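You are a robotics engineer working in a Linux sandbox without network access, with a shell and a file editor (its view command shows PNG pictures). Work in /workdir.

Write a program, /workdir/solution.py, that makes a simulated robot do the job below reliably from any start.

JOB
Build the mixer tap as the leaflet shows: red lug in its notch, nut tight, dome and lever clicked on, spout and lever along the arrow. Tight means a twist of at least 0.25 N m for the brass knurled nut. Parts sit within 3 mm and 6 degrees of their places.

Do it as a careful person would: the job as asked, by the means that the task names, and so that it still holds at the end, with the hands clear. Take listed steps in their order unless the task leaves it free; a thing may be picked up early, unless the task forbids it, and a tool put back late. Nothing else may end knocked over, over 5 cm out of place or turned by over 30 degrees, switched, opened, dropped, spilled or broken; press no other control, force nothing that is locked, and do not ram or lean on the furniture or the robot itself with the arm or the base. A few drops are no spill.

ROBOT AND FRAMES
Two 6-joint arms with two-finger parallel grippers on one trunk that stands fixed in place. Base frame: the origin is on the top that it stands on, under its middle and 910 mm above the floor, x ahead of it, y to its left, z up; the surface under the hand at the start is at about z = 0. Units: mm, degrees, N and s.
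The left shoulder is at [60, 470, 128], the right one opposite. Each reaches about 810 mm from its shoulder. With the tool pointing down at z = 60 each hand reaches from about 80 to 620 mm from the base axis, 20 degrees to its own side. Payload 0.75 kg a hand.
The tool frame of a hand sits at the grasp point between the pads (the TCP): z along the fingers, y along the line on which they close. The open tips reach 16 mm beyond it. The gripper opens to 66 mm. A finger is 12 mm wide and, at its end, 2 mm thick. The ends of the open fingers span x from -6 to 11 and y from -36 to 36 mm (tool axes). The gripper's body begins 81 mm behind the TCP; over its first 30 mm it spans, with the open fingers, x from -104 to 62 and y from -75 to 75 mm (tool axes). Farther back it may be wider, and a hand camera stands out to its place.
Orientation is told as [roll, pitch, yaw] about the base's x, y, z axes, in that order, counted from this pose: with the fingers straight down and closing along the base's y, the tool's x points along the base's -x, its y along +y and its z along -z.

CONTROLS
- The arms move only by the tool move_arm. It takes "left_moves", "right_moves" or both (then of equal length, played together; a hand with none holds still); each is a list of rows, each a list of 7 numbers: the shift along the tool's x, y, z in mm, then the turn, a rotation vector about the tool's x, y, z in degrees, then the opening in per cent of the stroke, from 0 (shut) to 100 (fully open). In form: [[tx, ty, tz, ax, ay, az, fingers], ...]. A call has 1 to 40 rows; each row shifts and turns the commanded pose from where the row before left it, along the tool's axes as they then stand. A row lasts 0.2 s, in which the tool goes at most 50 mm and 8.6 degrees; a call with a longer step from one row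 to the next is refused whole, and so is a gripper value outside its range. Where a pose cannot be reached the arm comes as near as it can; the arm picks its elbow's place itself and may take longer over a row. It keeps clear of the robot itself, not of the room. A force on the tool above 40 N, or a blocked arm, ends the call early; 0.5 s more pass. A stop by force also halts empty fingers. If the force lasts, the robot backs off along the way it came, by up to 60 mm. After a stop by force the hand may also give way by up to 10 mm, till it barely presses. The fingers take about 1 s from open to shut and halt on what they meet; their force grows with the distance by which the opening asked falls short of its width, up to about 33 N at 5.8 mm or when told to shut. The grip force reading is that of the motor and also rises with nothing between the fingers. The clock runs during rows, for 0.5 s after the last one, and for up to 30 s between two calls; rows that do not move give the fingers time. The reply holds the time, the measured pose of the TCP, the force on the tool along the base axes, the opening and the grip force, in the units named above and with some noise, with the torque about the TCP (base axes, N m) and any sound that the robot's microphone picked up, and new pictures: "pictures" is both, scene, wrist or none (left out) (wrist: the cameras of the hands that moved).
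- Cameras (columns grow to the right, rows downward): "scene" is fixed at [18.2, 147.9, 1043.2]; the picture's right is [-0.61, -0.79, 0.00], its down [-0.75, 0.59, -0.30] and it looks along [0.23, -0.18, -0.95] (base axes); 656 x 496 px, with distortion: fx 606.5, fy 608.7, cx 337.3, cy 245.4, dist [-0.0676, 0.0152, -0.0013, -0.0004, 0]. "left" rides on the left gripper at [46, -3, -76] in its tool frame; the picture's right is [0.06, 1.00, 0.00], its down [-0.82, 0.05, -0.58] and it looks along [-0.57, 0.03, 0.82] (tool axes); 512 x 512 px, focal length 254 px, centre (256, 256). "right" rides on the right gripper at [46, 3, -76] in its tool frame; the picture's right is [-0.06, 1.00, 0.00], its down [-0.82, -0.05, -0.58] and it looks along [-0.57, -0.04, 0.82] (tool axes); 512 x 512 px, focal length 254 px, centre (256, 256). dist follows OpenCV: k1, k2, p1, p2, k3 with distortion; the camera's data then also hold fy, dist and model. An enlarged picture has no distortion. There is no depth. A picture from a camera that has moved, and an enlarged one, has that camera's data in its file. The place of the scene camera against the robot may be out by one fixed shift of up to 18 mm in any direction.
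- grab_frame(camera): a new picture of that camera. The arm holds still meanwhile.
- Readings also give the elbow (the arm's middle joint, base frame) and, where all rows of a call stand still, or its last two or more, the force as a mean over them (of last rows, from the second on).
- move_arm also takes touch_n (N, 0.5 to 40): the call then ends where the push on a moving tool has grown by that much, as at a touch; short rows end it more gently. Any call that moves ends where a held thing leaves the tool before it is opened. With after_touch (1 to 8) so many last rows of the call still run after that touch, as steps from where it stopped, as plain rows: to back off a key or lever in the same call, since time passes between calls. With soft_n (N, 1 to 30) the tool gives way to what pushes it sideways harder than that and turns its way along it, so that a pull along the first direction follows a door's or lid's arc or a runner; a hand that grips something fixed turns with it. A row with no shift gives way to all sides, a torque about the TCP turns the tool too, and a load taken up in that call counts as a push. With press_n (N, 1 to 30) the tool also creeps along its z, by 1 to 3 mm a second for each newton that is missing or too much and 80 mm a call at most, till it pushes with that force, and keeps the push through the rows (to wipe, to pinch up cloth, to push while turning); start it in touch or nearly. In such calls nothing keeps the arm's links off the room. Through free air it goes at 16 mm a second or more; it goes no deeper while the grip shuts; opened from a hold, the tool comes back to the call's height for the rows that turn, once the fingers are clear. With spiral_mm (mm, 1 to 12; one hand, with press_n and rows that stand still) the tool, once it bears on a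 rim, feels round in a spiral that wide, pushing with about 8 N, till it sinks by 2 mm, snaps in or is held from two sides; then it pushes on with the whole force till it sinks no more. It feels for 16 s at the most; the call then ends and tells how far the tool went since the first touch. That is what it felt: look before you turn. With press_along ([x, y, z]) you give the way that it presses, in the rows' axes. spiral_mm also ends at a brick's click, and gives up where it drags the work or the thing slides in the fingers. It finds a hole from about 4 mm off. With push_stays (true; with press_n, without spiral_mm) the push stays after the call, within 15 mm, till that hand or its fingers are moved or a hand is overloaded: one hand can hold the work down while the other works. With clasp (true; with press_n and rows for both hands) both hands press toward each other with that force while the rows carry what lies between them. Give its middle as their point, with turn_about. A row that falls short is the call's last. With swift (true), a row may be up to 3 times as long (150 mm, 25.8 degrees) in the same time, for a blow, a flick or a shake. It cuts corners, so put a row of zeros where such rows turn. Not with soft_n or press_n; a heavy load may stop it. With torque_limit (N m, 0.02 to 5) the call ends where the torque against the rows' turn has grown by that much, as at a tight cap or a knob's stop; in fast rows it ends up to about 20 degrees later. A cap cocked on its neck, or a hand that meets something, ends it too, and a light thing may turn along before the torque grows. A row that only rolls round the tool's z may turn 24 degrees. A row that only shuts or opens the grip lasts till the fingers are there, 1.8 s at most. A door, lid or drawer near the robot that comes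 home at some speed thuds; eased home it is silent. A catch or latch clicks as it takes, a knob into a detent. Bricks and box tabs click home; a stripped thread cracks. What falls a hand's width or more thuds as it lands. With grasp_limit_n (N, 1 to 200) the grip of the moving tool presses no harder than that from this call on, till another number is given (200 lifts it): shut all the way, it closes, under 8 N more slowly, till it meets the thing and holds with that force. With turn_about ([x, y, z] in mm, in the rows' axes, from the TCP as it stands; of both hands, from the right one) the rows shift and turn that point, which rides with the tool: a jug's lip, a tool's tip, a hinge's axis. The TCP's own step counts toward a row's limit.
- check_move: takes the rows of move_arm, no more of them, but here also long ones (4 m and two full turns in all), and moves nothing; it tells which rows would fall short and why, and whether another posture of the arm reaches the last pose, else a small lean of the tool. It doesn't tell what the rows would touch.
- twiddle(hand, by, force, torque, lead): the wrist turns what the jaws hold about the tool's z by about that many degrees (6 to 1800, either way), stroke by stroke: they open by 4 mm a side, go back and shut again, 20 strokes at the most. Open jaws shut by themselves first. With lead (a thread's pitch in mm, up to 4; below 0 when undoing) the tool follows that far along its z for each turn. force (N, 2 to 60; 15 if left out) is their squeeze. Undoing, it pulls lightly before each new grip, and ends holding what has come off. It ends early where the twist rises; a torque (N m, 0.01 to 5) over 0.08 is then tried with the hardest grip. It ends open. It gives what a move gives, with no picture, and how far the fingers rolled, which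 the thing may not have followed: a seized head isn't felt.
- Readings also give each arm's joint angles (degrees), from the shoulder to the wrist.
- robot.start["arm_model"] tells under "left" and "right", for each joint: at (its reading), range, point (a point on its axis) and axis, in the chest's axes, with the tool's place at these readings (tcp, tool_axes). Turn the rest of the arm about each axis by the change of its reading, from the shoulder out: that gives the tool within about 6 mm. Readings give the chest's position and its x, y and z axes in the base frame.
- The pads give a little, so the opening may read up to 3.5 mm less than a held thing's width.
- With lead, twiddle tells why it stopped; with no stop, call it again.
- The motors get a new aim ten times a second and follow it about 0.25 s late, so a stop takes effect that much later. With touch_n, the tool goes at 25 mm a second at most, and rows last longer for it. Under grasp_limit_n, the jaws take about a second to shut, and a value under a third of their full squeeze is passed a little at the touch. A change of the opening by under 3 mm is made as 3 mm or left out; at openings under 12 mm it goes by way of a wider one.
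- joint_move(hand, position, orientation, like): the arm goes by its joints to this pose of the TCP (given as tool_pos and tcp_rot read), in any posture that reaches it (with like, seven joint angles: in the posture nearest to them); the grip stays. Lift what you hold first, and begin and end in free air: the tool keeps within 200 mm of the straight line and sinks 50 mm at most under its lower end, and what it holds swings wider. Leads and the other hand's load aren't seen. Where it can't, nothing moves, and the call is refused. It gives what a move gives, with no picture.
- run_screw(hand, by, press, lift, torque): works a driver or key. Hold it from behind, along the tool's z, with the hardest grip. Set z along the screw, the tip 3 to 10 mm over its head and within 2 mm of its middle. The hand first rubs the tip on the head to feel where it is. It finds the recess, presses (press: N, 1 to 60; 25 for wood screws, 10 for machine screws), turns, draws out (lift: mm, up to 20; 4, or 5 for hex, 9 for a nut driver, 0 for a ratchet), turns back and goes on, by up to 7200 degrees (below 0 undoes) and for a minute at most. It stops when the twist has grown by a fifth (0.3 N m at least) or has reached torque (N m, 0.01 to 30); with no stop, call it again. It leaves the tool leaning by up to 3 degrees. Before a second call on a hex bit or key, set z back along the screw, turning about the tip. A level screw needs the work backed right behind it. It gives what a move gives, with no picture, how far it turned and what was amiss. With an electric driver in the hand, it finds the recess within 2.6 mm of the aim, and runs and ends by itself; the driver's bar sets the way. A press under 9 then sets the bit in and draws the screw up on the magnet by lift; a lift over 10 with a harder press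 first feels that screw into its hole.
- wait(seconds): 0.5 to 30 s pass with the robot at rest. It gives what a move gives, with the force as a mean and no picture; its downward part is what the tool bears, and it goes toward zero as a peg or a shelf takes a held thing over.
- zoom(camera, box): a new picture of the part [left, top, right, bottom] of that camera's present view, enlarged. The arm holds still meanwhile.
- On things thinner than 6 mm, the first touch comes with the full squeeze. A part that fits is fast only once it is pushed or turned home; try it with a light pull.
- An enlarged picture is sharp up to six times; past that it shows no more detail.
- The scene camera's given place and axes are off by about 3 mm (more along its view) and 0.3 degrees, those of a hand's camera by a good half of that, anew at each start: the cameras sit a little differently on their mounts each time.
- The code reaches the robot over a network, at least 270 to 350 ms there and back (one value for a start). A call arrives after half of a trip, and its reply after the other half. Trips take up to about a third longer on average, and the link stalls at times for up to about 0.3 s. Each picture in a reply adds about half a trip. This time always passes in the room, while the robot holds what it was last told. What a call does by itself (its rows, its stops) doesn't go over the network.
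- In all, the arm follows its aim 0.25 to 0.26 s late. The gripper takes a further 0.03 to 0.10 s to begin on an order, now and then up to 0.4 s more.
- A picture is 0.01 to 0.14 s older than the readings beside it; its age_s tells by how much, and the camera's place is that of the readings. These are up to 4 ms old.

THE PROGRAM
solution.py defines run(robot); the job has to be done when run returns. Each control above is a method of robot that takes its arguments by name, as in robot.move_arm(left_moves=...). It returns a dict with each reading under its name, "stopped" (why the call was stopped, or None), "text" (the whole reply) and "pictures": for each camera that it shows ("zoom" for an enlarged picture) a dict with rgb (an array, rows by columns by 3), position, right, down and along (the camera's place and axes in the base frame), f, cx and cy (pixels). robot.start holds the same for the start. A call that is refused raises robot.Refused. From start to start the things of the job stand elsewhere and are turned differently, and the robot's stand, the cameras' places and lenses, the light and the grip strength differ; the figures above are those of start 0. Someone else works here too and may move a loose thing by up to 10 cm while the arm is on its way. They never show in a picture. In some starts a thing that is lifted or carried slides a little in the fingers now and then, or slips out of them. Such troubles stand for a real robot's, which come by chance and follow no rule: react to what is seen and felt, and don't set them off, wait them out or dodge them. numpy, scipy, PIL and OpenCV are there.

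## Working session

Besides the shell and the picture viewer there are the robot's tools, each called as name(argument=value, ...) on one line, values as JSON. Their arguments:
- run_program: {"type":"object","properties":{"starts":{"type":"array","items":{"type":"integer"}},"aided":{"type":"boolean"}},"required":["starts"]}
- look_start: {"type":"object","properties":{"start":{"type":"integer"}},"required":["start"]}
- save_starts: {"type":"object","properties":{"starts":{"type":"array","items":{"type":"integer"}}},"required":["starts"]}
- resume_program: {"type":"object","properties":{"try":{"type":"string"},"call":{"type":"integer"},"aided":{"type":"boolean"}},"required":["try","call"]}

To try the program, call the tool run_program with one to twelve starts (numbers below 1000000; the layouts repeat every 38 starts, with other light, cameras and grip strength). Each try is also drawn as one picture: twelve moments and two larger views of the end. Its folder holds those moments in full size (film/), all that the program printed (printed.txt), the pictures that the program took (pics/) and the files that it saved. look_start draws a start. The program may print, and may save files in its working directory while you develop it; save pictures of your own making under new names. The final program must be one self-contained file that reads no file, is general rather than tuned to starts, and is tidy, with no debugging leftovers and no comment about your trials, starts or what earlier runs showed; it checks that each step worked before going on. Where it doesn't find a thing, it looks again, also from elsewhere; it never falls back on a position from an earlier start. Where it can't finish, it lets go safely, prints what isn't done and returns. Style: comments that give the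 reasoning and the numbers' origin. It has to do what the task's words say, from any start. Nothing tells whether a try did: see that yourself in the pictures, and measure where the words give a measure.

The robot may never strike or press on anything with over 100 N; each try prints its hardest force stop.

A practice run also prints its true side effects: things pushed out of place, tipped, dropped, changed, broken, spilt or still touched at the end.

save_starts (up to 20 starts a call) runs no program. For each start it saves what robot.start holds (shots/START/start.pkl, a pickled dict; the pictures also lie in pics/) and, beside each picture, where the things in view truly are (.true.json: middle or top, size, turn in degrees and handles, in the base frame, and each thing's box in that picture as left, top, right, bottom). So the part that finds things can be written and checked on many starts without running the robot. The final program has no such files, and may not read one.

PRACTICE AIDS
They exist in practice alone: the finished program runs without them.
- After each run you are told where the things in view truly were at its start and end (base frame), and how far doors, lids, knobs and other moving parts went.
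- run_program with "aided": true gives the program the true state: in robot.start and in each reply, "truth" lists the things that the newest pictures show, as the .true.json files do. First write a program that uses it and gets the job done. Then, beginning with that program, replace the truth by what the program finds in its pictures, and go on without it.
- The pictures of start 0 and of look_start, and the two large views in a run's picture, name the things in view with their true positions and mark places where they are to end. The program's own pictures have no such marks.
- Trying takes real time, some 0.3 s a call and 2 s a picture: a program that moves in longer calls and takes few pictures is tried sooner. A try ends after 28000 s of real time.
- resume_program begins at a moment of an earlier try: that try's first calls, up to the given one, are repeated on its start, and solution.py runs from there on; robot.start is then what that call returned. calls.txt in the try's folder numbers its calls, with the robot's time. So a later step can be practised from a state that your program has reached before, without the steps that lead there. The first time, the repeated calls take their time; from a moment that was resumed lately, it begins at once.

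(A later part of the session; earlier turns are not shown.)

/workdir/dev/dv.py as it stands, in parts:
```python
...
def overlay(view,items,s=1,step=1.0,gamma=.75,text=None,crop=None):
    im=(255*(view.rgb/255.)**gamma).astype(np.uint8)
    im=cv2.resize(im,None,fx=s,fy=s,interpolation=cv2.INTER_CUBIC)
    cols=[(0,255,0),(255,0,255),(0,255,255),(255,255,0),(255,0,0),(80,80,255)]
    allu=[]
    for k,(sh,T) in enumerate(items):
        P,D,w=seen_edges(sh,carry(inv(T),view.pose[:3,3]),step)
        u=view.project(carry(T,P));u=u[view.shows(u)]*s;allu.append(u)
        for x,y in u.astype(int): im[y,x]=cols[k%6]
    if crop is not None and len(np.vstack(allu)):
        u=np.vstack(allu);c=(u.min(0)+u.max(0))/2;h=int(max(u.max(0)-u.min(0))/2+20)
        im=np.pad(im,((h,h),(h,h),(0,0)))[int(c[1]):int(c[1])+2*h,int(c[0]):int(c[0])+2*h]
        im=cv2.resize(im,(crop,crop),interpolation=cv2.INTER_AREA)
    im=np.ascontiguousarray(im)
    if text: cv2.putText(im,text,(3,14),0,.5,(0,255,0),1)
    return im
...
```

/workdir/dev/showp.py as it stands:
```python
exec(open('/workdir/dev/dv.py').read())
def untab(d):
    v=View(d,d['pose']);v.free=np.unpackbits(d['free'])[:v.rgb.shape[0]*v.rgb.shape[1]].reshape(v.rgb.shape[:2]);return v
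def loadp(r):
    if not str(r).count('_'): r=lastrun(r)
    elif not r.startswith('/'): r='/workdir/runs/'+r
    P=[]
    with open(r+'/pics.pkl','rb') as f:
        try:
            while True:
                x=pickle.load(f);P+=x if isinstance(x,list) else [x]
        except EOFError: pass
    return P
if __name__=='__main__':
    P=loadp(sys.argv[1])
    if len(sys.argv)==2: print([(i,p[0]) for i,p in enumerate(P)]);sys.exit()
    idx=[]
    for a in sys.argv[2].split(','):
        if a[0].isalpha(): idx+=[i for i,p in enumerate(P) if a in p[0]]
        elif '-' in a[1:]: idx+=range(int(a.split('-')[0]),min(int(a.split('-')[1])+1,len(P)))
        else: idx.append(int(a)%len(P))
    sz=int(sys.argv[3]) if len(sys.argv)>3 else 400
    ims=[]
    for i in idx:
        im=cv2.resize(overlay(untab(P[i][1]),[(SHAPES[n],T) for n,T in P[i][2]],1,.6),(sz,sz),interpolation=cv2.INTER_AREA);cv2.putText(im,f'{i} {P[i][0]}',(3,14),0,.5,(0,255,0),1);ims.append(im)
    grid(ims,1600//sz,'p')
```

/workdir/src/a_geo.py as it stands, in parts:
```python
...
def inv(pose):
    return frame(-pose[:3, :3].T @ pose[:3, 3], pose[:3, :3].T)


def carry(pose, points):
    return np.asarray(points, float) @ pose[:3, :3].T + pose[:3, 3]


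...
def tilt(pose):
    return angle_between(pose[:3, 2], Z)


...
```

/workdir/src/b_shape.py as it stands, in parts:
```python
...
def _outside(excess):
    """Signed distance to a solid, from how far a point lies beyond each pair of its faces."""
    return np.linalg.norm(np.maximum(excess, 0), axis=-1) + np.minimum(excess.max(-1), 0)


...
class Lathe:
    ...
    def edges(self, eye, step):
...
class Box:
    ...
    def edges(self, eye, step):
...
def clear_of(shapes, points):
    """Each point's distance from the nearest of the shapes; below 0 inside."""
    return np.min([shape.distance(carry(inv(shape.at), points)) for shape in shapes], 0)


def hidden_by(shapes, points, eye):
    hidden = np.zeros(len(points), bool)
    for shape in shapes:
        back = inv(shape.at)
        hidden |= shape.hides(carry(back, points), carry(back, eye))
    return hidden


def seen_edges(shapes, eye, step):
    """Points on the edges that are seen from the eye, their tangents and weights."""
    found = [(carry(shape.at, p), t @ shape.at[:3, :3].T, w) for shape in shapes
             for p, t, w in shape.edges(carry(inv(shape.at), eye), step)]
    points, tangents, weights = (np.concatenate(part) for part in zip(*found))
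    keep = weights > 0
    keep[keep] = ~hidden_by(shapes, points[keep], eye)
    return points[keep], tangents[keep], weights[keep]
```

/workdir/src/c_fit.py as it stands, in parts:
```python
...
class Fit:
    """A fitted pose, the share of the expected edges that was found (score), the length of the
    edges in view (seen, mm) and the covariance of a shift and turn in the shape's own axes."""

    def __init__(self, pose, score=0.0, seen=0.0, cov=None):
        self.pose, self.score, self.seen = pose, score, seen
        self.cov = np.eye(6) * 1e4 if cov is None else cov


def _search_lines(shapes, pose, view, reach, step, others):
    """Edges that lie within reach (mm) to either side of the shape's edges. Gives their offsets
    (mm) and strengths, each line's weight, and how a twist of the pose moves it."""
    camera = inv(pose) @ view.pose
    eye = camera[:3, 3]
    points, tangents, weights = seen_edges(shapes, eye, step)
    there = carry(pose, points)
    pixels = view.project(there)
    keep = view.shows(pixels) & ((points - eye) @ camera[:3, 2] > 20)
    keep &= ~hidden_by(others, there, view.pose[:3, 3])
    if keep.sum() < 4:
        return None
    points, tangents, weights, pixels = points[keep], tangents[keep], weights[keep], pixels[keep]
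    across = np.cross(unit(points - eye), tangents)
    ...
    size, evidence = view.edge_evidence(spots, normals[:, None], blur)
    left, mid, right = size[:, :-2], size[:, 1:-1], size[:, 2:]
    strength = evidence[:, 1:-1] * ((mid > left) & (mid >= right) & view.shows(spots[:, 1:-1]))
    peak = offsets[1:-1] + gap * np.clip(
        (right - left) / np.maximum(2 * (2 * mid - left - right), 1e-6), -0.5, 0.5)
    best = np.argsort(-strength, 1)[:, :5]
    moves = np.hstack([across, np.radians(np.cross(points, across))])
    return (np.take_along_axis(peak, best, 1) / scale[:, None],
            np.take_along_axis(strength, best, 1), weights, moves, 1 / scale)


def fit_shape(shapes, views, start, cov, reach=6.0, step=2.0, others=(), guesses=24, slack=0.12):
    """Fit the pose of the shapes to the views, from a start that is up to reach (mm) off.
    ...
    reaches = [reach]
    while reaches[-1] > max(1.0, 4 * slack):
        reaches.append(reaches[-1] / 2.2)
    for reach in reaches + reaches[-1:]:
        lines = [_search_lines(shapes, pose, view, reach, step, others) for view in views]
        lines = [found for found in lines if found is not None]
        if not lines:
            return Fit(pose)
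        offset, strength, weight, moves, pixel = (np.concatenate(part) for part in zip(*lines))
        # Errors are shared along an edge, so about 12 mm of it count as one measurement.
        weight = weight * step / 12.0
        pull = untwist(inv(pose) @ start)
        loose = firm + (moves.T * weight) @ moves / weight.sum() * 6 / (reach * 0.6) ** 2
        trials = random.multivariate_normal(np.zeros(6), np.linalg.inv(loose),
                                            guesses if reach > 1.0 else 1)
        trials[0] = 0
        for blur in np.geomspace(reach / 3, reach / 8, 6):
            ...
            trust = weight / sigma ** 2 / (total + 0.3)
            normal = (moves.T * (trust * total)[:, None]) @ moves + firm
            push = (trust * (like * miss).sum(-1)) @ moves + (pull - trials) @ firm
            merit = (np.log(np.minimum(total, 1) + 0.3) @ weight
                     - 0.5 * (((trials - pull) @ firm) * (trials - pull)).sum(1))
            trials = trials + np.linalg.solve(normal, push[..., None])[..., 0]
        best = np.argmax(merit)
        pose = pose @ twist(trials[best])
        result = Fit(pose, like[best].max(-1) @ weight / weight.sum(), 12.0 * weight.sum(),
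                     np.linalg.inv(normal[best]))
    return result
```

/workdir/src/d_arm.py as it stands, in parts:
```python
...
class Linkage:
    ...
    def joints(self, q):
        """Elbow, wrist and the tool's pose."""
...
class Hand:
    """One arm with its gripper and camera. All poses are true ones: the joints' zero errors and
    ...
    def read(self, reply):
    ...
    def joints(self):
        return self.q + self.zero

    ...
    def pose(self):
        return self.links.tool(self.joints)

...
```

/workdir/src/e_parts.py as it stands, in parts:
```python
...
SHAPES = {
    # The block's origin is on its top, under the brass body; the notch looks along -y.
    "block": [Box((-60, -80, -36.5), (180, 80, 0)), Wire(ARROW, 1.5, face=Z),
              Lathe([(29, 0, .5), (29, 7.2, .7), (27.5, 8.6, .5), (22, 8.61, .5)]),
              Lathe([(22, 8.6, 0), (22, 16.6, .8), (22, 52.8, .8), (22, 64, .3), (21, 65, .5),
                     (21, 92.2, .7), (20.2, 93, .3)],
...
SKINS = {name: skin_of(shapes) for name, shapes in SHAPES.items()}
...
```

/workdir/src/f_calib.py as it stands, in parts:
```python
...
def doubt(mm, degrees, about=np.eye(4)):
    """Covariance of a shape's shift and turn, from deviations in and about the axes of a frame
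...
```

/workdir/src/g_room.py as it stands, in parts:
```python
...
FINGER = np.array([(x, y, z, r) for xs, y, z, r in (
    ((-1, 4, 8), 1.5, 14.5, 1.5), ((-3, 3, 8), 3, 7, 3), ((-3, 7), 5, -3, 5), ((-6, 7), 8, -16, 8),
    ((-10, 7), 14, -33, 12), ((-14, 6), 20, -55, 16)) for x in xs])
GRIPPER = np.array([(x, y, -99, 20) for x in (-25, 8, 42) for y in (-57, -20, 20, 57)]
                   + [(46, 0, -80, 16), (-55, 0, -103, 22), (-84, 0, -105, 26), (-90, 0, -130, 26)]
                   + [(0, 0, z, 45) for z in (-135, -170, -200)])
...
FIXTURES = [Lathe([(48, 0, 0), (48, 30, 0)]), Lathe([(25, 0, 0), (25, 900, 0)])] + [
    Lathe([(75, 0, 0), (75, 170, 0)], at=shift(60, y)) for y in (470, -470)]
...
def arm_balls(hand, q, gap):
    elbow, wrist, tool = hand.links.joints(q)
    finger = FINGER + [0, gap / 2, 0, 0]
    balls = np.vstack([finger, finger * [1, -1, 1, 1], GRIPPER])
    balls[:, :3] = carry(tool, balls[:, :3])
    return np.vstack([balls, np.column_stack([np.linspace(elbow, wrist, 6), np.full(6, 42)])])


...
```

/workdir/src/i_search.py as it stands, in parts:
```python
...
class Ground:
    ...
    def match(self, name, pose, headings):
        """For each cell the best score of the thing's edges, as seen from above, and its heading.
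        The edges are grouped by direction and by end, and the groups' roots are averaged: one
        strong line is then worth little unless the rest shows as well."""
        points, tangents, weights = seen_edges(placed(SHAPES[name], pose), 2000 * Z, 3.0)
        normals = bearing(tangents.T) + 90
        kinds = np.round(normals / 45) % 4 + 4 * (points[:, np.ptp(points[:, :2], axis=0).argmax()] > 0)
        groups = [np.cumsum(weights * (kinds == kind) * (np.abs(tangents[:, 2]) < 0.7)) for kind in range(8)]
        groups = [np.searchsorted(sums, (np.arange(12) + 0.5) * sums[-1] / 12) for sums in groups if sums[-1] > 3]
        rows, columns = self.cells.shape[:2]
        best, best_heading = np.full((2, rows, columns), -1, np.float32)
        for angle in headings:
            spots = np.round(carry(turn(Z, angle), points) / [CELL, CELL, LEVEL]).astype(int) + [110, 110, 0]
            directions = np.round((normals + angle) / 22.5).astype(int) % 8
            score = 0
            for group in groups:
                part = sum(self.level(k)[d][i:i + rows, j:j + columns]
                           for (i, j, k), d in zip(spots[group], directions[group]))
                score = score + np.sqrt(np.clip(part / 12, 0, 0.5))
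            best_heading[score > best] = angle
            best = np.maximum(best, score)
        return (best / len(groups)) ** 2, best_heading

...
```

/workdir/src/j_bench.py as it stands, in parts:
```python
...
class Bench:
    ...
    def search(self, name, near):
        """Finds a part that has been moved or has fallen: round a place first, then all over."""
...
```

```bash
cd /workdir; cut -c1-500 runs/021_start5/log.txt | head -20; python3 - <<'E'
import pickle,re,collections
D=pickle.load(open('/workdir/runs/021_start5/probe.pkl','rb'))
c=collections.Counter()
for q,T,n,t in D:
    for m in set(re.findall(r'row \d+: ([^;)]*)',t)): c[re.sub(r'[\d.]+','#',m)]+=1
print(c)
E
```

```text
9 every row is in reach
5 every row is in reach
5 every row is in reach
9 every row is in reach
3 every row is in reach
9 every row is in reach
Counter({"the arm would meet the robot's body": 215})
```

```bash
cd /workdir; cat > dev/probe2.py <<'E'
exec(open('/workdir/dev/dv.py').read())
D=pickle.load(open('/workdir/runs/021_start5/probe.pkl','rb'))
st=pickle.load(open('/workdir/shots/5/start.pkl','rb'))
class R: start=st
h=Hand(R,'left')
print([t for q,T,n,t in D if 'body' in t][0][:700]);print([t for q,T,n,t in D if 'body' in t][5][:700])
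F=[];Yy=[]
for q,T,n,t in D:
    bad=bool(re.search(r'row %d: the arm would'%n,t)); anyb='body' in t
    if anyb and not bad: continue
    b=arm_balls(h,q,66);nf=2*len(FINGER);ng=len(GRIPPER)
    f=[]
    for sh in (FIXTURES[:2],FIXTURES[2:3]):
        c=clear_of(sh,b[:,:3])-b[:,3]
        f+=[c[:nf].min(),c[nf:nf+ng].min(),c[nf+ng:].min()]
    el=h.links.joints(q)[0]
    up=np.linspace(h.links.shoulder,el,8)
    f.append((cdist(b[:nf+ng,:3],up).min(1)-b[:nf+ng,3]).min())
    F.append(f+[T[0,3],T[1,3],T[2,3]]);Yy.append(bad)
F=np.array(F);Yy=np.array(Yy);print(len(F),Yy.sum())
m=F[:,:6].min(1)
for lo in range(-30,90,10): 
    k=(m>=lo)&(m<lo+10);print(lo,k.sum(),Yy[k].sum())
k=np.where(Yy&(m>10))[0]
for i in k[np.argsort(-m[k])][:30]: print(F[i].round())
E
python3 dev/probe2.py
```

```text
left hand would fall short: row 5 (row 5: the arm would meet the robot's body; short by 3.0 mm and 9.0 degrees; no clear posture reaches the last pose from here; it does with the tool turned by [-1.0, 15.0, 1.0] degrees about the base axes)
left hand would fall short: row 4, 5 (row 4: the arm would meet the robot's body; short by 4.0 mm and 1.0 degrees; no clear posture reaches the last pose from here)
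832 147
-30 43 26
-20 41 22
-10 48 14
0 62 18
10 40 4
20 68 9
30 53 7
40 69 1
50 76 1
60 40 1
70 56 1
80 46 0
[ 269.  266.  298.   94.   77.  132.  150. -123.  361.   53.]
[ 75.  65. 144. 256. 216. 184. 250. -82. 111.  50.]
[ 55.  51. 104. 317. 319. 207. 230. -89. 111. 291.]
[245. 139. 142.  41.  66. 121. 120. -32. 381.  40.]
[262. 264. 318.  58.  38.  80. 113. -58. 371.  18.]
[508. 547. 503.  37.  77. 132. 133. 184. 546.  36.]
[280. 206. 241.  37.  56. 119. 116. -65. 385.  46.]
[271. 179. 255.  35.  52. 115. 118. -30. 360.  11.]
[497. 449. 442.  33.  43. 102. 115. 173. 577.  22.]
[525. 528. 480.  33.  67. 125. 122. 156. 569.  40.]
[532. 537. 454.  30.  41. 106. 106.  95. 614.  45.]
[385. 399. 440.  28.  49. 107. 112. 187. 406.  27.]
[229. 222. 244.  28.  28.  88. 103. -23. 354.  31.]
[237. 149. 152.  27.  45. 106. 112. 132. 353.  15.]
[287. 290. 323.  66.  26.  89. 104. -90. 383.  60.]
[ 66.  26.  66. 277. 274. 209. 231. -67. 122. 224.]
[224. 167. 170.  25.  38. 107. 102.  92. 349.  47.]
[444. 434. 386.  47.  23.  29. 105. 268. 481.  18.]
[250. 248. 292.  55.  23.  85.  98. -71. 355.  32.]
[239. 167. 246.  62.  23.  59. 100.  -6. 326.  22.]
[206. 195. 219.  20.  18.  89.  94.  43. 327.  42.]
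[527. 523. 485.  30.  18.  88.  90.  70. 594.  12.]
[433. 474. 498.  17.  21.  92.  84. 194. 459.  15.]
[ 16.  53. 138. 223. 159. 126. 203. -21.  89.  32.]
```

```bash
cd /workdir; cat > dev/probe3.py <<'E'
exec(open('/workdir/dev/dv.py').read())
from scipy.optimize import differential_evolution
D=pickle.load(open('/workdir/runs/021_start5/probe.pkl','rb'))
st=pickle.load(open('/workdir/shots/5/start.pkl','rb'))
class R: start=st
h=Hand(R,'left')
B=[];Yy=[];P=[];Q=[]
for q,T,n,t in D:
    m=re.search(r'fall short: row ([\d, ]+)',t)
    bad=bool(m) and n in [int(x) for x in re.findall(r'\d+',m.group(1))]
    if m and not bad or T[0,3]<0: continue
    B.append(arm_balls(h,q,66));Yy.append(bad);P.append(T[:3,3]);Q.append(q)
B=np.array(B);Yy=np.array(Yy);P=np.array(P);Q=np.array(Q);print(len(B),Yy.sum())
def cyl(c,r,top):
    e=np.stack([np.hypot(B[...,0]-c[0],B[...,1]-c[1])-r,B[...,2]-top],-1)
    return (_outside(e)-B[...,3]).min(1)
for name,c,k in(('base',(60,470),P[:,1]>230),('mast',(0,0),P[:,1]<230)):
    def cl(p): return np.minimum(cyl(c,p[0],p[1]),cyl(c,p[2],p[3] if name=='base' else 900))[k]
    def loss(p):
        d=cl(p);y=Yy[k];s=1/(1+np.exp(-d/2))
        return (s*y).sum()*3+((1-s)*~y).sum()
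    r=differential_evolution(loss,[(30,150),(0,80),(10,120),(80,260)],seed=0,maxiter=30,popsize=10)
    d=cl(r.x);y=Yy[k];print(name,r.x,'n',k.sum(),y.sum(),'missed',(y&(d>0)).sum(),'lost',(~y&(d<0)).sum())
    for i in np.where(y&(d>0))[0]: print('  miss',d[i].round(),P[k][i].round(),Q[k][i].round())
    print(np.sort(d[~y])[:40].round())
E
python3 dev/probe3.py 2>&1 | grep -v Warn
```

```text
688 145
base [115.07  42.28 111.49  90.01] n 307 71 missed 0 lost 18
[-20. -18. -18. -18. -13. -11. -10. -10. -10.  -9.  -6.  -5.  -3.  -2.  -2.  -2.  -1.  -0.   0.   0.   1.   1.   1.   2.   2.   2.   3.   3.   4.   4.   4.   4.   5.
   7.   7.   8.   8.   9.   9.  10.]
mast [ 52.28  57.52  10.   212.52] n 381 74 missed 7 lost 28
  miss 3.0 [  5. 114.  12.] [ 113.   30.  100.  -27.   80. -158.]
  miss 2.0 [73. 84. 19.] [105.  15. 123. -54.  44.  52.]
  miss 3.0 [76.  8. 32.] [ 88.  22.  99.   1.  48. -99.]
  miss 18.0 [ 22. 105.  45.] [119.  32. 100. -45.  90.  52.]
  miss 3.0 [  8. 124.  15.] [ 95.  18. 110.   7.  63. 117.]
  miss 6.0 [ 31. 103.  20.] [ 103.   16.  112.  -18.   56. -125.]
  miss 16.0 [136.  29.  32.] [ 87.  21. 102. -19.  50. -85.]
[-40. -36. -28. -26. -24. -22. -19. -17. -14. -13. -13. -12. -12. -11.  -9.  -8.  -8.  -6.  -6.  -6.  -5.  -5.  -5.  -4.  -2.  -2.  -1.  -1.   0.   1.   1.   1.   1.
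   2.   3.   3.   3.   3.   4.   4.]
```

```bash
cd /workdir; python3 dev/showp.py 25 | cut -c1-700; python3 dev/showp.py 25 8-9,16-23 520
```

```text
[(0, 'insp spout'), (1, 'insp spout'), (2, 'insp nut'), (3, 'insp nut'), (4, 'insp dome'), (5, 'insp dome'), (6, 'insp cartridge'), (7, 'insp cartridge'), (8, 'insp lever'), (9, 'insp lever'), (10, 'refit spout'), (11, 'refit spout'), (12, 'refit spout'), (13, 'block'), (14, 'block'), (15, 'block'), (16, 'check spout'), (17, 'check spout'), (18, 'block'), (19, 'block'), (20, 'check spout'), (21, 'check spout'), (22, 'refit cartridge'), (23, 'refit cartridge'), (24, 'refit cartridge'), (25, 'block'), (26, 'block'), (27, 'block'), (28, 'check cartridge'), (29, 'check cartridge'), (30, 'refit nut'), (31, 'refit nut'), (32, 'insp nut'), (33, 'insp nut'), (34, 'refit nut'), (35, 'insp nut'), (36,
```

View /workdir/v/p.png

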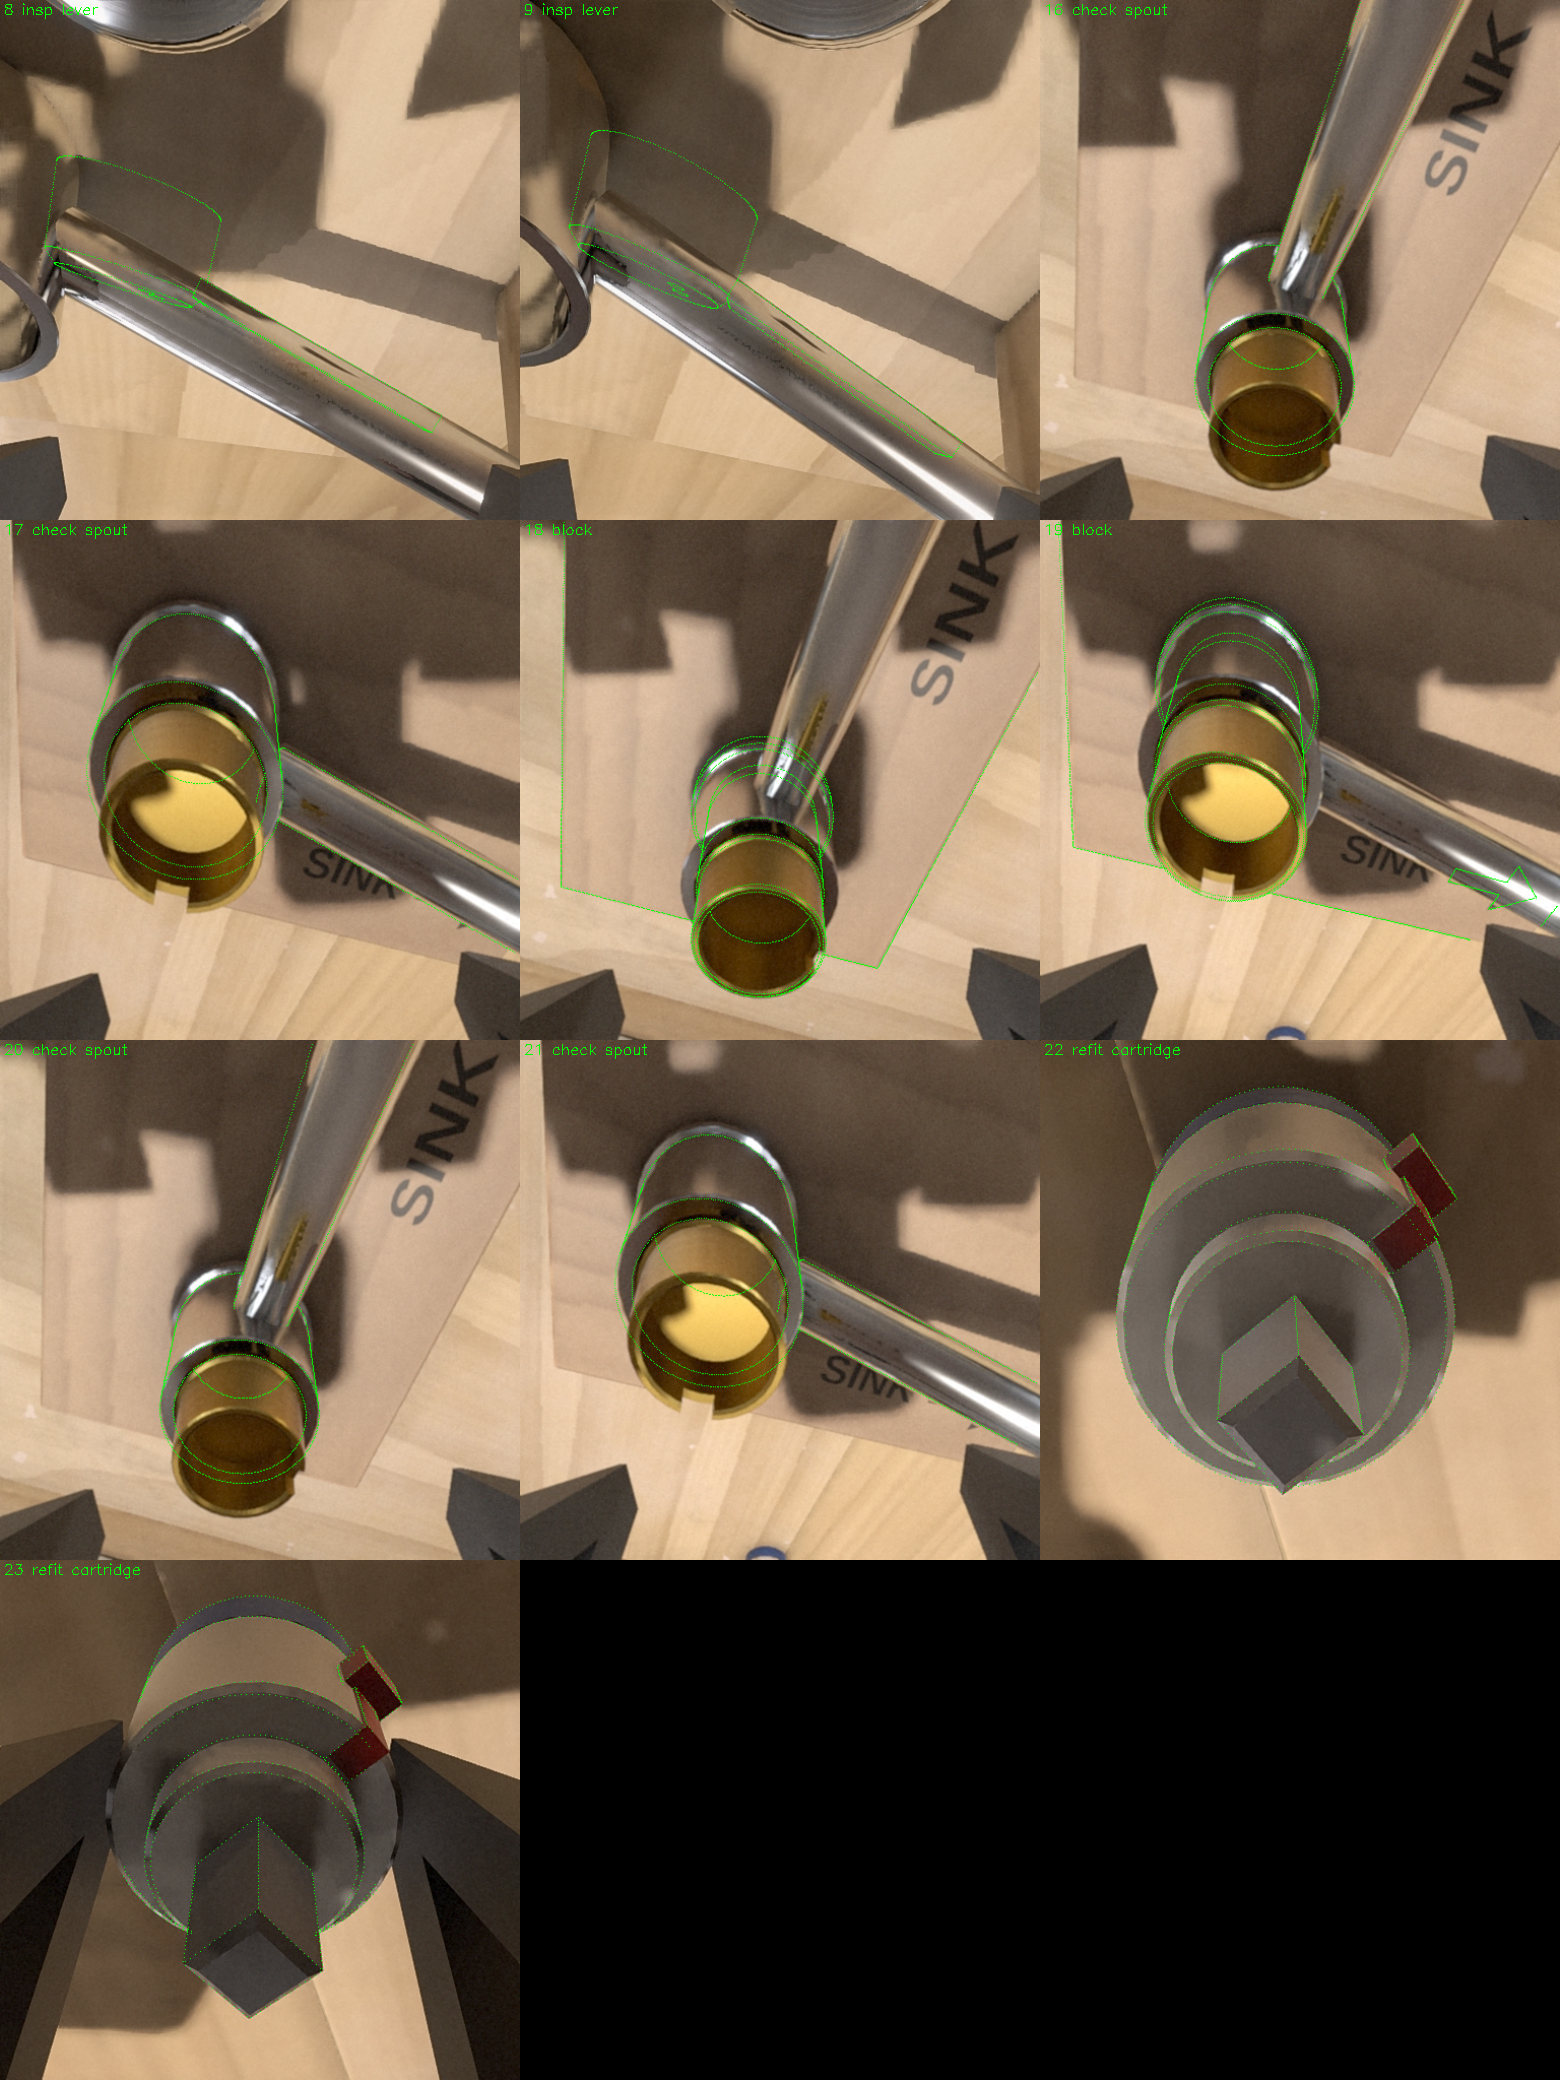

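```bash
cd /workdir; grep -n -i -E "torque_limit|press_n" dev/t_x1.py dev/t_common.py runs/015*/solution.py | cut -c1-220 | head; cat dev/plan.py; cat dev/sv.py; cat dev/par.sh; cat dev/det4.py
```

```text
dev/t_x1.py:72:    h.call('move_arm',**{h.name+'_moves':[[0.]*6+[h.opening]]*rows},press_n=n,press_along=down.tolist(),**kw)
dev/t_x1.py:108:            r=h.follow(path(a,a-50,z,z-1.5*50/360),30,8,rest=1,torque_limit=.3);z-=1.5*50/360
runs/015_start13/solution.py:1032:    h.call('move_arm',**{h.name+'_moves':[[0.]*6+[h.opening]]*rows},press_n=n,press_along=down.tolist(),**kw)
runs/015_start13/solution.py:1068:            r=h.follow(path(a,a-50,z,z-1.5*50/360),30,8,rest=1,torque_limit=.3);z-=1.5*50/360
exec(open('/workdir/dev/dv.py').read())
import os;os.chdir('/tmp');exec(open('/workdir/dev/hooks.py').read())
OUT=[]
def log(*a): OUT.append(' '.join(str(round(float(x),1) if isinstance(x,(float,np.floating)) else x) for x in a))
class R: pass
for s in map(int,sys.argv[1:]):
    r=R();r.start=pickle.load(open(f'/workdir/shots/{s}/start.pkl','rb'));T={NAMES.get(k,k):v for k,v in start_truth(s).items()}
    j=Job(r);OUT.clear();t0=time.time()
    for n in T:
        if n!='board': j.poses[n]=guess(n,T[n])[0]
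    j.poses['post']=shift(392,-212,9)
    if T['spout']['tilt']<20: del j.poses['post']
    for n in SEATS:
        if n in T:
            for P in guess(n,T[n]):
                j.poses[n]=P
                c=choose_grasp(j.room,n,j.ways_home(n),['block',*j.seated])
                if not c: choose_grasp(j.room,n,j.ways_aside(n));continue
                a=yaw(inv(j.poses['block'])@c[2].poses[-1]) if n in HEADED else 0
                if n=='spout' and (abs(a)>1 or c[1].width<30):
                    j.note(n,j.on_axis(60,a));k=choose_stroke(j.room,n,[g for g in grasps(n) if g.cost<3],j.on_axis(11,a),-a,['block',*j.seated]);j.seated.pop(n)
        j.note(n,j.on_axis(SEATS[n].home))
        if n=='nut': choose_stroke(j.room,n,[g for g in grasps(n) if g.cost<3],j.poses[n],-300,['block',*j.seated])
    import re
    print(s,f'{time.time()-t0:.0f}s',re.sub(r"np.float64|[(),']|choose |lean |way |ight|eft|\.0\b| 19.4| 54.4| 35.2| 48.7| 55.2| 45\b|tridge|troke",'',' | '.join(OUT)),flush=True)
exec(open('/workdir/dev/dv.py').read())
def untab(d):
    v=View(d,d['pose']);v.free=np.unpackbits(d['free'])[:v.rgb.shape[0]*v.rgb.shape[1]].reshape(v.rgb.shape[:2]);return v
def survey(s):
    f=sorted(glob.glob(f'/workdir/runs/*_start{s}/survey.pkl'))[-1]
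    D,B,T=pickle.load(open(f,'rb'));V=[]
    for d in D:
        v=untab(d);v.tag,v.handname,v.raw=d['tag'],d['hand'],d['raw'];V.append(v)
    return V,B,T
#!/bin/bash
# par.sh script args : run over the survey starts on two cores
f=$1; shift
export OMP_NUM_THREADS=1 OPENBLAS_NUM_THREADS=1
(python3 $f ${A:-0 1 5 7 8 11 12} > /tmp/a.txt 2>&1 & python3 $f ${B:-14 18 25 29 32 33 37} > /tmp/b.txt 2>&1; wait; cat /tmp/a.txt /tmp/b.txt)
exec(open('/workdir/dev/sv.py').read())
def sol(n,P): return [x for x in placed(SHAPES[n],P) if not isinstance(x,Wire)]
for s in map(int,sys.argv[1:]):
    V,B,T=survey(s);t0=time.time();G=Ground(V,(0,-520),(560,520))
    off=B[:2,3]+60*B[:2,0]-np.array(T['block']['centre'][:2])
    out=[];others=FIXTURES+sol('block',B);items=[(SHAPES['block'],B)]
    for name in ('spout','nut','dome','cartridge','lever','post'):
        C=G.candidates(name,(0,9) if name!='post' else (9,),others)
        if name=='post':
            out.append('post '+str([(round(float(f.score),2),*f.pose[:3,3].round().astype(int).tolist()) for f in C[:3]]));break
        c=np.array(T[name]['centre'][:2])+off
        d=[np.linalg.norm(middle_of(name,f.pose)[:2]-c) for f in C]
        hit=[(i,int(tilt(f.pose)),round(float(f.score),2)) for i,f in enumerate(C) if d[i]<16]
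        wrong=[round(float(f.score),2) for i,f in enumerate(C) if d[i]>=16]
        out.append(f"{name[:3]} t{T[name]['tilt']} {hit[:1]} w{wrong[:1]}")
        if hit: others=others+sol(name,C[hit[0][0]].pose)
    print(s,round(time.time()-t0),' | '.join(out),flush=True)
```

```bash
cd /workdir; python3 - <<'E'
import re
def sub(f,a,b,n=1):
    s=open(f).read();assert s.count(a)>=1,(f,a);open(f,'w').write(s.replace(a,b) if n==0 else s.replace(a,b,n))
sub('src/b_shape.py','''    """Points on the edges that are seen from the eye, their tangents and weights."""
    found = [(carry(shape.at, p), t @ shape.at[:3, :3].T, w) for shape in shapes
             for p, t, w in shape.edges(carry(inv(shape.at), eye), step)]
    points, tangents, weights = (np.concatenate(part) for part in zip(*found))
    keep = weights > 0
    keep[keep] = ~hidden_by(shapes, points[keep], eye)
    return points[keep], tangents[keep], weights[keep]''','''    """Points on the edges that are seen from the eye, with their tangents, their weights and the
    numbers of their shapes."""
    found = [(carry(shape.at, p), t @ shape.at[:3, :3].T, w, np.full(len(w), k))
             for k, shape in enumerate(shapes) for p, t, w in shape.edges(carry(inv(shape.at), eye), step)]
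    points, tangents, weights, owners = (np.concatenate(part) for part in zip(*found))
    keep = weights > 0
    keep[keep] = ~hidden_by(shapes, points[keep], eye)
    return points[keep], tangents[keep], weights[keep], owners[keep]''')
f='src/c_fit.py'
sub(f,'points, tangents, weights = seen_edges(shapes, eye, step)','points, tangents, weights, owners = seen_edges(shapes, eye, step)')
sub(f,'weights, moves, 1 / scale)','weights, moves, 1 / scale, owners[keep])')
sub(f,"each line's weight, and how a twist of the pose moves it.","each line's weight, how a twist of the pose moves it, the size of a\n    pixel there, and the number of its shape.")
sub(f,'offset, strength, weight, moves, pixel = (','offset, strength, weight, moves, pixel, owner = (')
sub(f,'''        result = Fit(pose, like[best].max(-1) @ weight / weight.sum(), 12.0 * weight.sum(),
                     np.linalg.inv(normal[best]))
''','''        found, lengths = (12.0 * np.bincount(owner, w) for w in (like[best].max(-1) * weight, weight))
        score = found.sum() / lengths.sum()
        weakest = np.min(found / np.maximum(lengths, 1), where=lengths > 80, initial=score)
        result = Fit(pose, score, lengths.sum(), np.linalg.inv(normal[best]), weakest)
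        result.parts=[(round(float(a/max(b,1)),2),int(b)) for a,b in zip(found,lengths)]  #DBG
''')
sub(f,'''    """A fitted pose, the share of the expected edges that was found (score), the length of the
    edges in view (seen, mm) and the covariance of a shift and turn in the shape's own axes."""

    def __init__(self, pose, score=0.0, seen=0.0, cov=None):
        self.pose, self.score, self.seen = pose, score, seen
''','''    """A fitted pose, the share of the expected edges that was found (score; weakest is that of
    the shape that fits worst), the length of the edges in view (seen, mm) and the covariance of
    a shift and turn in the shapes' own axes."""

    def __init__(self, pose, score=0.0, seen=0.0, cov=None, weakest=0.0):
        self.pose, self.score, self.seen, self.weakest = pose, score, seen, weakest
''')
sub('src/i_search.py','points, tangents, weights = seen_edges(','points, tangents, weights, _ = seen_edges(')
sub('dev/dv.py','P,D,w=seen_edges','P,D,w,_=seen_edges')
E
cat > dev/ev1.py <<'E'
exec(open('/workdir/dev/showp.py').read().split("if __name__")[0])
for r in ['018_start13','019_start0','019_start5','019_start8','019_start25']:
    P=loadp(r);i=0;seen=0
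    while i<len(P)-1:
        if P[i][0].startswith(('insp','check')) and P[i+1][0]==P[i][0] and P[i][0].split()[1] in sys.argv[1:]:
            n,T=P[i][2][0];V=[untab(P[i][1]),untab(P[i+1][1])]
            f=fit_shape(SHAPES[n],V,T,doubt(1,1),reach=2,slack=.4)
            print(r,i,P[i][0],round(f.score,2),int(f.seen),'weak',round(f.weakest,2),getattr(f,'parts',0)[:3],'tilt',int(tilt(T)),'low',int(carry(T,SKINS[n])[:,2].min()),'base',int(np.linalg.norm(V[0].pose[:3,3]-V[1].pose[:3,3])));i+=1
        i+=1
E
python3 dev/ev1.py lever spout
```

```text
018_start13 0 insp spout 0.54 1274 weak 0.48 [(0.6, 533), (0.53, 437), (0.48, 303)] tilt 0 low 8 base 161
018_start13 8 insp lever 0.61 987 weak 0.6 [(0.61, 439), (0.6, 425), (0.6, 61)] tilt 0 low 5 base 121
018_start13 16 check spout 0.45 1171 weak 0.42 [(0.42, 947), (0.6, 224)] tilt 0 low 74 base 124
018_start13 57 check lever 0.6 1054 weak 0.59 [(0.59, 477), (0.59, 458), (0.69, 59)] tilt 1 low 183 base 123
018_start13 61 check spout 0.25 1178 weak 0.21 [(0.21, 936), (0.38, 242)] tilt 0 low 73 base 169
019_start0 0 insp spout 0.43 1196 weak 0.36 [(0.45, 530), (0.44, 435), (0.36, 230)] tilt 91 low 2 base 161
019_start0 8 insp lever 0.36 791 weak 0.15 [(0.15, 266), (0.52, 443), (0.23, 40)] tilt 67 low -2 base 98
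019_start0 19 check spout 0.37 1120 weak 0.16 [(0.42, 922), (0.16, 197)] tilt 2 low 81 base 99
019_start0 25 check spout 0.33 1155 weak 0.19 [(0.36, 946), (0.19, 209)] tilt 1 low 72 base 98
019_start0 64 insp lever 0.02 698 weak 0.0 [(0.0, 265), (0.03, 393), (0.0, 19)] tilt 108 low -8 base 121
019_start0 66 insp lever 0.26 714 weak 0.04 [(0.04, 262), (0.4, 452)] tilt 101 low -2 base 67
019_start0 68 insp lever 0.28 764 weak 0.08 [(0.08, 288), (0.4, 476)] tilt 106 low -3 base 19
019_start0 70 insp lever 0.3 741 weak 0.06 [(0.06, 277), (0.44, 463)] tilt 97 low -2 base 57
019_start0 72 insp lever 0.28 757 weak 0.09 [(0.09, 290), (0.4, 467)] tilt 108 low -7 base 16
019_start0 74 insp lever 0.27 761 weak 0.09 [(0.09, 279), (0.37, 481)] tilt 107 low -6 base 56
019_start0 76 insp lever 0.23 790 weak 0.05 [(0.05, 263), (0.37, 448), (0.02, 39)] tilt 71 low -9 base 17
019_start0 78 insp lever 0.24 762 weak 0.05 [(0.05, 276), (0.39, 441), (0.01, 22)] tilt 67 low -24 base 126
019_start0 80 insp lever 0.31 677 weak 0.08 [(0.08, 229), (0.43, 448)] tilt 80 low -21 base 80
019_start0 82 insp lever 0.34 688 weak 0.06 [(0.06, 238), (0.48, 450)] tilt 80 low -15 base 69
019_start0 84 insp lever 0.29 723 weak 0.06 [(0.06, 266), (0.42, 456)] tilt 88 low -6 base 57
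019_start0 86 insp lever 0.28 743 weak 0.06 [(0.06, 270), (0.4, 472)] tilt 105 low -10 base 18
019_start0 88 insp lever 0.34 737 weak 0.05 [(0.05, 279), (0.52, 458)] tilt 90 low -4 base 94
019_start0 90 insp lever 0.27 706 weak 0.04 [(0.04, 259), (0.4, 447)] tilt 101 low -4 base 71
019_start5 0 insp spout 0.58 1118 weak 0.41 [(0.54, 398), (0.72, 430), (0.41, 288)] tilt 90 low 10 base 161
019_start5 8 insp lever 0.66 985 weak 0.64 [(0.66, 432), (0.64, 429), (0.81, 61)] tilt 1 low 8 base 125
019_start5 19 check spout 0.4 1062 weak 0.16 [(0.44, 899), (0.16, 162)] tilt 0 low 79 base 96
019_start5 25 check spout 0.34 1159 weak 0.15 [(0.39, 937), (0.15, 222)] tilt 0 low 78 base 130
019_start8 0 insp spout 0.5 1108 weak 0.31 [(0.46, 393), (0.67, 427), (0.31, 287)] tilt 85 low -3 base 159
019_start8 8 insp lever 0.68 950 weak 0.65 [(0.66, 444), (0.65, 388), (0.86, 58)] tilt 29 low -1 base 126
019_start8 16 check spout 0.44 1210 weak 0.4 [(0.4, 964), (0.61, 245)] tilt 1 low 72 base 74
019_start8 22 check spout 0.45 1188 weak 0.4 [(0.4, 953), (0.67, 234)] tilt 0 low 72 base 120
019_start8 68 check lever 0.66 1062 weak 0.61 [(0.66, 469), (0.61, 474), (0.85, 59)] tilt 0 low 181 base 129
019_start8 72 check spout 0.3 1196 weak 0.22 [(0.22, 960), (0.63, 235)] tilt 0 low 73 base 155
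019_start25 0 insp spout 0.45 1399 weak 0.21 [(0.45, 659), (0.61, 443), (0.21, 296)] tilt 0 low 9 base 161
019_start25 8 insp lever 0.32 796 weak 0.16 [(0.16, 269), (0.46, 445), (0.14, 41)] tilt 37 low 2 base 30
019_start25 16 check spout 0.42 1155 weak 0.39 [(0.39, 936), (0.55, 218)] tilt 3 low 76 base 125
019_start25 20 check spout 0.42 1156 weak 0.39 [(0.39, 943), (0.56, 213)] tilt 3 low 76 base 123
019_start25 64 insp lever 0.05 763 weak 0.03 [(0.08, 291), (0.03, 471)] tilt 161 low 12 base 121
019_start25 66 insp lever 0.2 721 weak 0.06 [(0.4, 289), (0.06, 432)] tilt 79 low 6 base 73
019_start25 68 insp lever 0.13 679 weak 0.06 [(0.27, 236), (0.06, 442)] tilt 82 low -12 base 101
019_start25 70 insp lever 0.13 674 weak 0.08 [(0.22, 256), (0.08, 418)] tilt 123 low 6 base 62
019_start25 72 insp lever 0.22 734 weak 0.02 [(0.02, 302), (0.36, 431)] tilt 133 low -15 base 88
019_start25 74 insp lever 0.26 647 weak 0.09 [(0.09, 259), (0.38, 387)] tilt 164 low 64 base 73
019_start25 76 insp lever 0.31 686 weak 0.11 [(0.11, 233), (0.48, 382), (0.04, 40)] tilt 101 low -24 base 120
019_start25 78 insp lever 0.28 575 weak 0.12 [(0.12, 207), (0.41, 326), (0.03, 20)] tilt 111 low -30 base 131
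019_start25 80 insp lever 0.27 544 weak 0.11 [(0.11, 203), (0.39, 297), (0.35, 21)] tilt 111 low -33 base 129
019_start25 82 insp lever 0.28 565 weak 0.11 [(0.11, 205), (0.41, 318), (0.07, 21)] tilt 112 low -33 base 130
019_start25 84 insp lever 0.28 588 weak 0.13 [(0.13, 210), (0.4, 336), (0.02, 20)] tilt 112 low -33 base 128
019_start25 86 insp lever 0.28 725 weak 0.09 [(0.09, 253), (0.4, 431), (0.1, 20)] tilt 115 low -38 base 87
019_start25 88 insp lever 0.2 718 weak 0.09 [(0.09, 263), (0.28, 413), (0.1, 21)] tilt 124 low -30 base 361
019_start25 90 insp lever 0.17 583 weak 0.14 [(0.2, 264), (0.14, 318)] tilt 82 low 3 base 117
019_start25 92 insp lever 0.12 484 weak 0.1 [(0.1, 296), (0.14, 187)] tilt 111 low -17 base 114
019_start25 94 insp lever 0.31 640 weak 0.08 [(0.08, 248), (0.51, 348), (0.01, 21)] tilt 70 low -11 base 102
019_start25 96 insp lever 0.24 849 weak 0.09 [(0.09, 302), (0.38, 456), (0.02, 45)] tilt 54 low -15 base 99
019_start25 98 insp lever 0.33 681 weak 0.07 [(0.07, 248), (0.54, 389), (0.0, 21)] tilt 66 low -25 base 99
019_start25 100 insp lever 0.29 766 weak 0.05 [(0.05, 254), (0.48, 431), (0.0, 40)] tilt 63 low -36 base 89
019_start25 102 insp lever 0.24 655 weak 0.06 [(0.06, 230), (0.4, 342), (0.14, 41)] tilt 55 low -42 base 106
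019_start25 104 insp lever 0.18 595 weak 0.04 [(0.04, 248), (0.36, 258), (0.01, 44)] tilt 47 low -48 base 87
```

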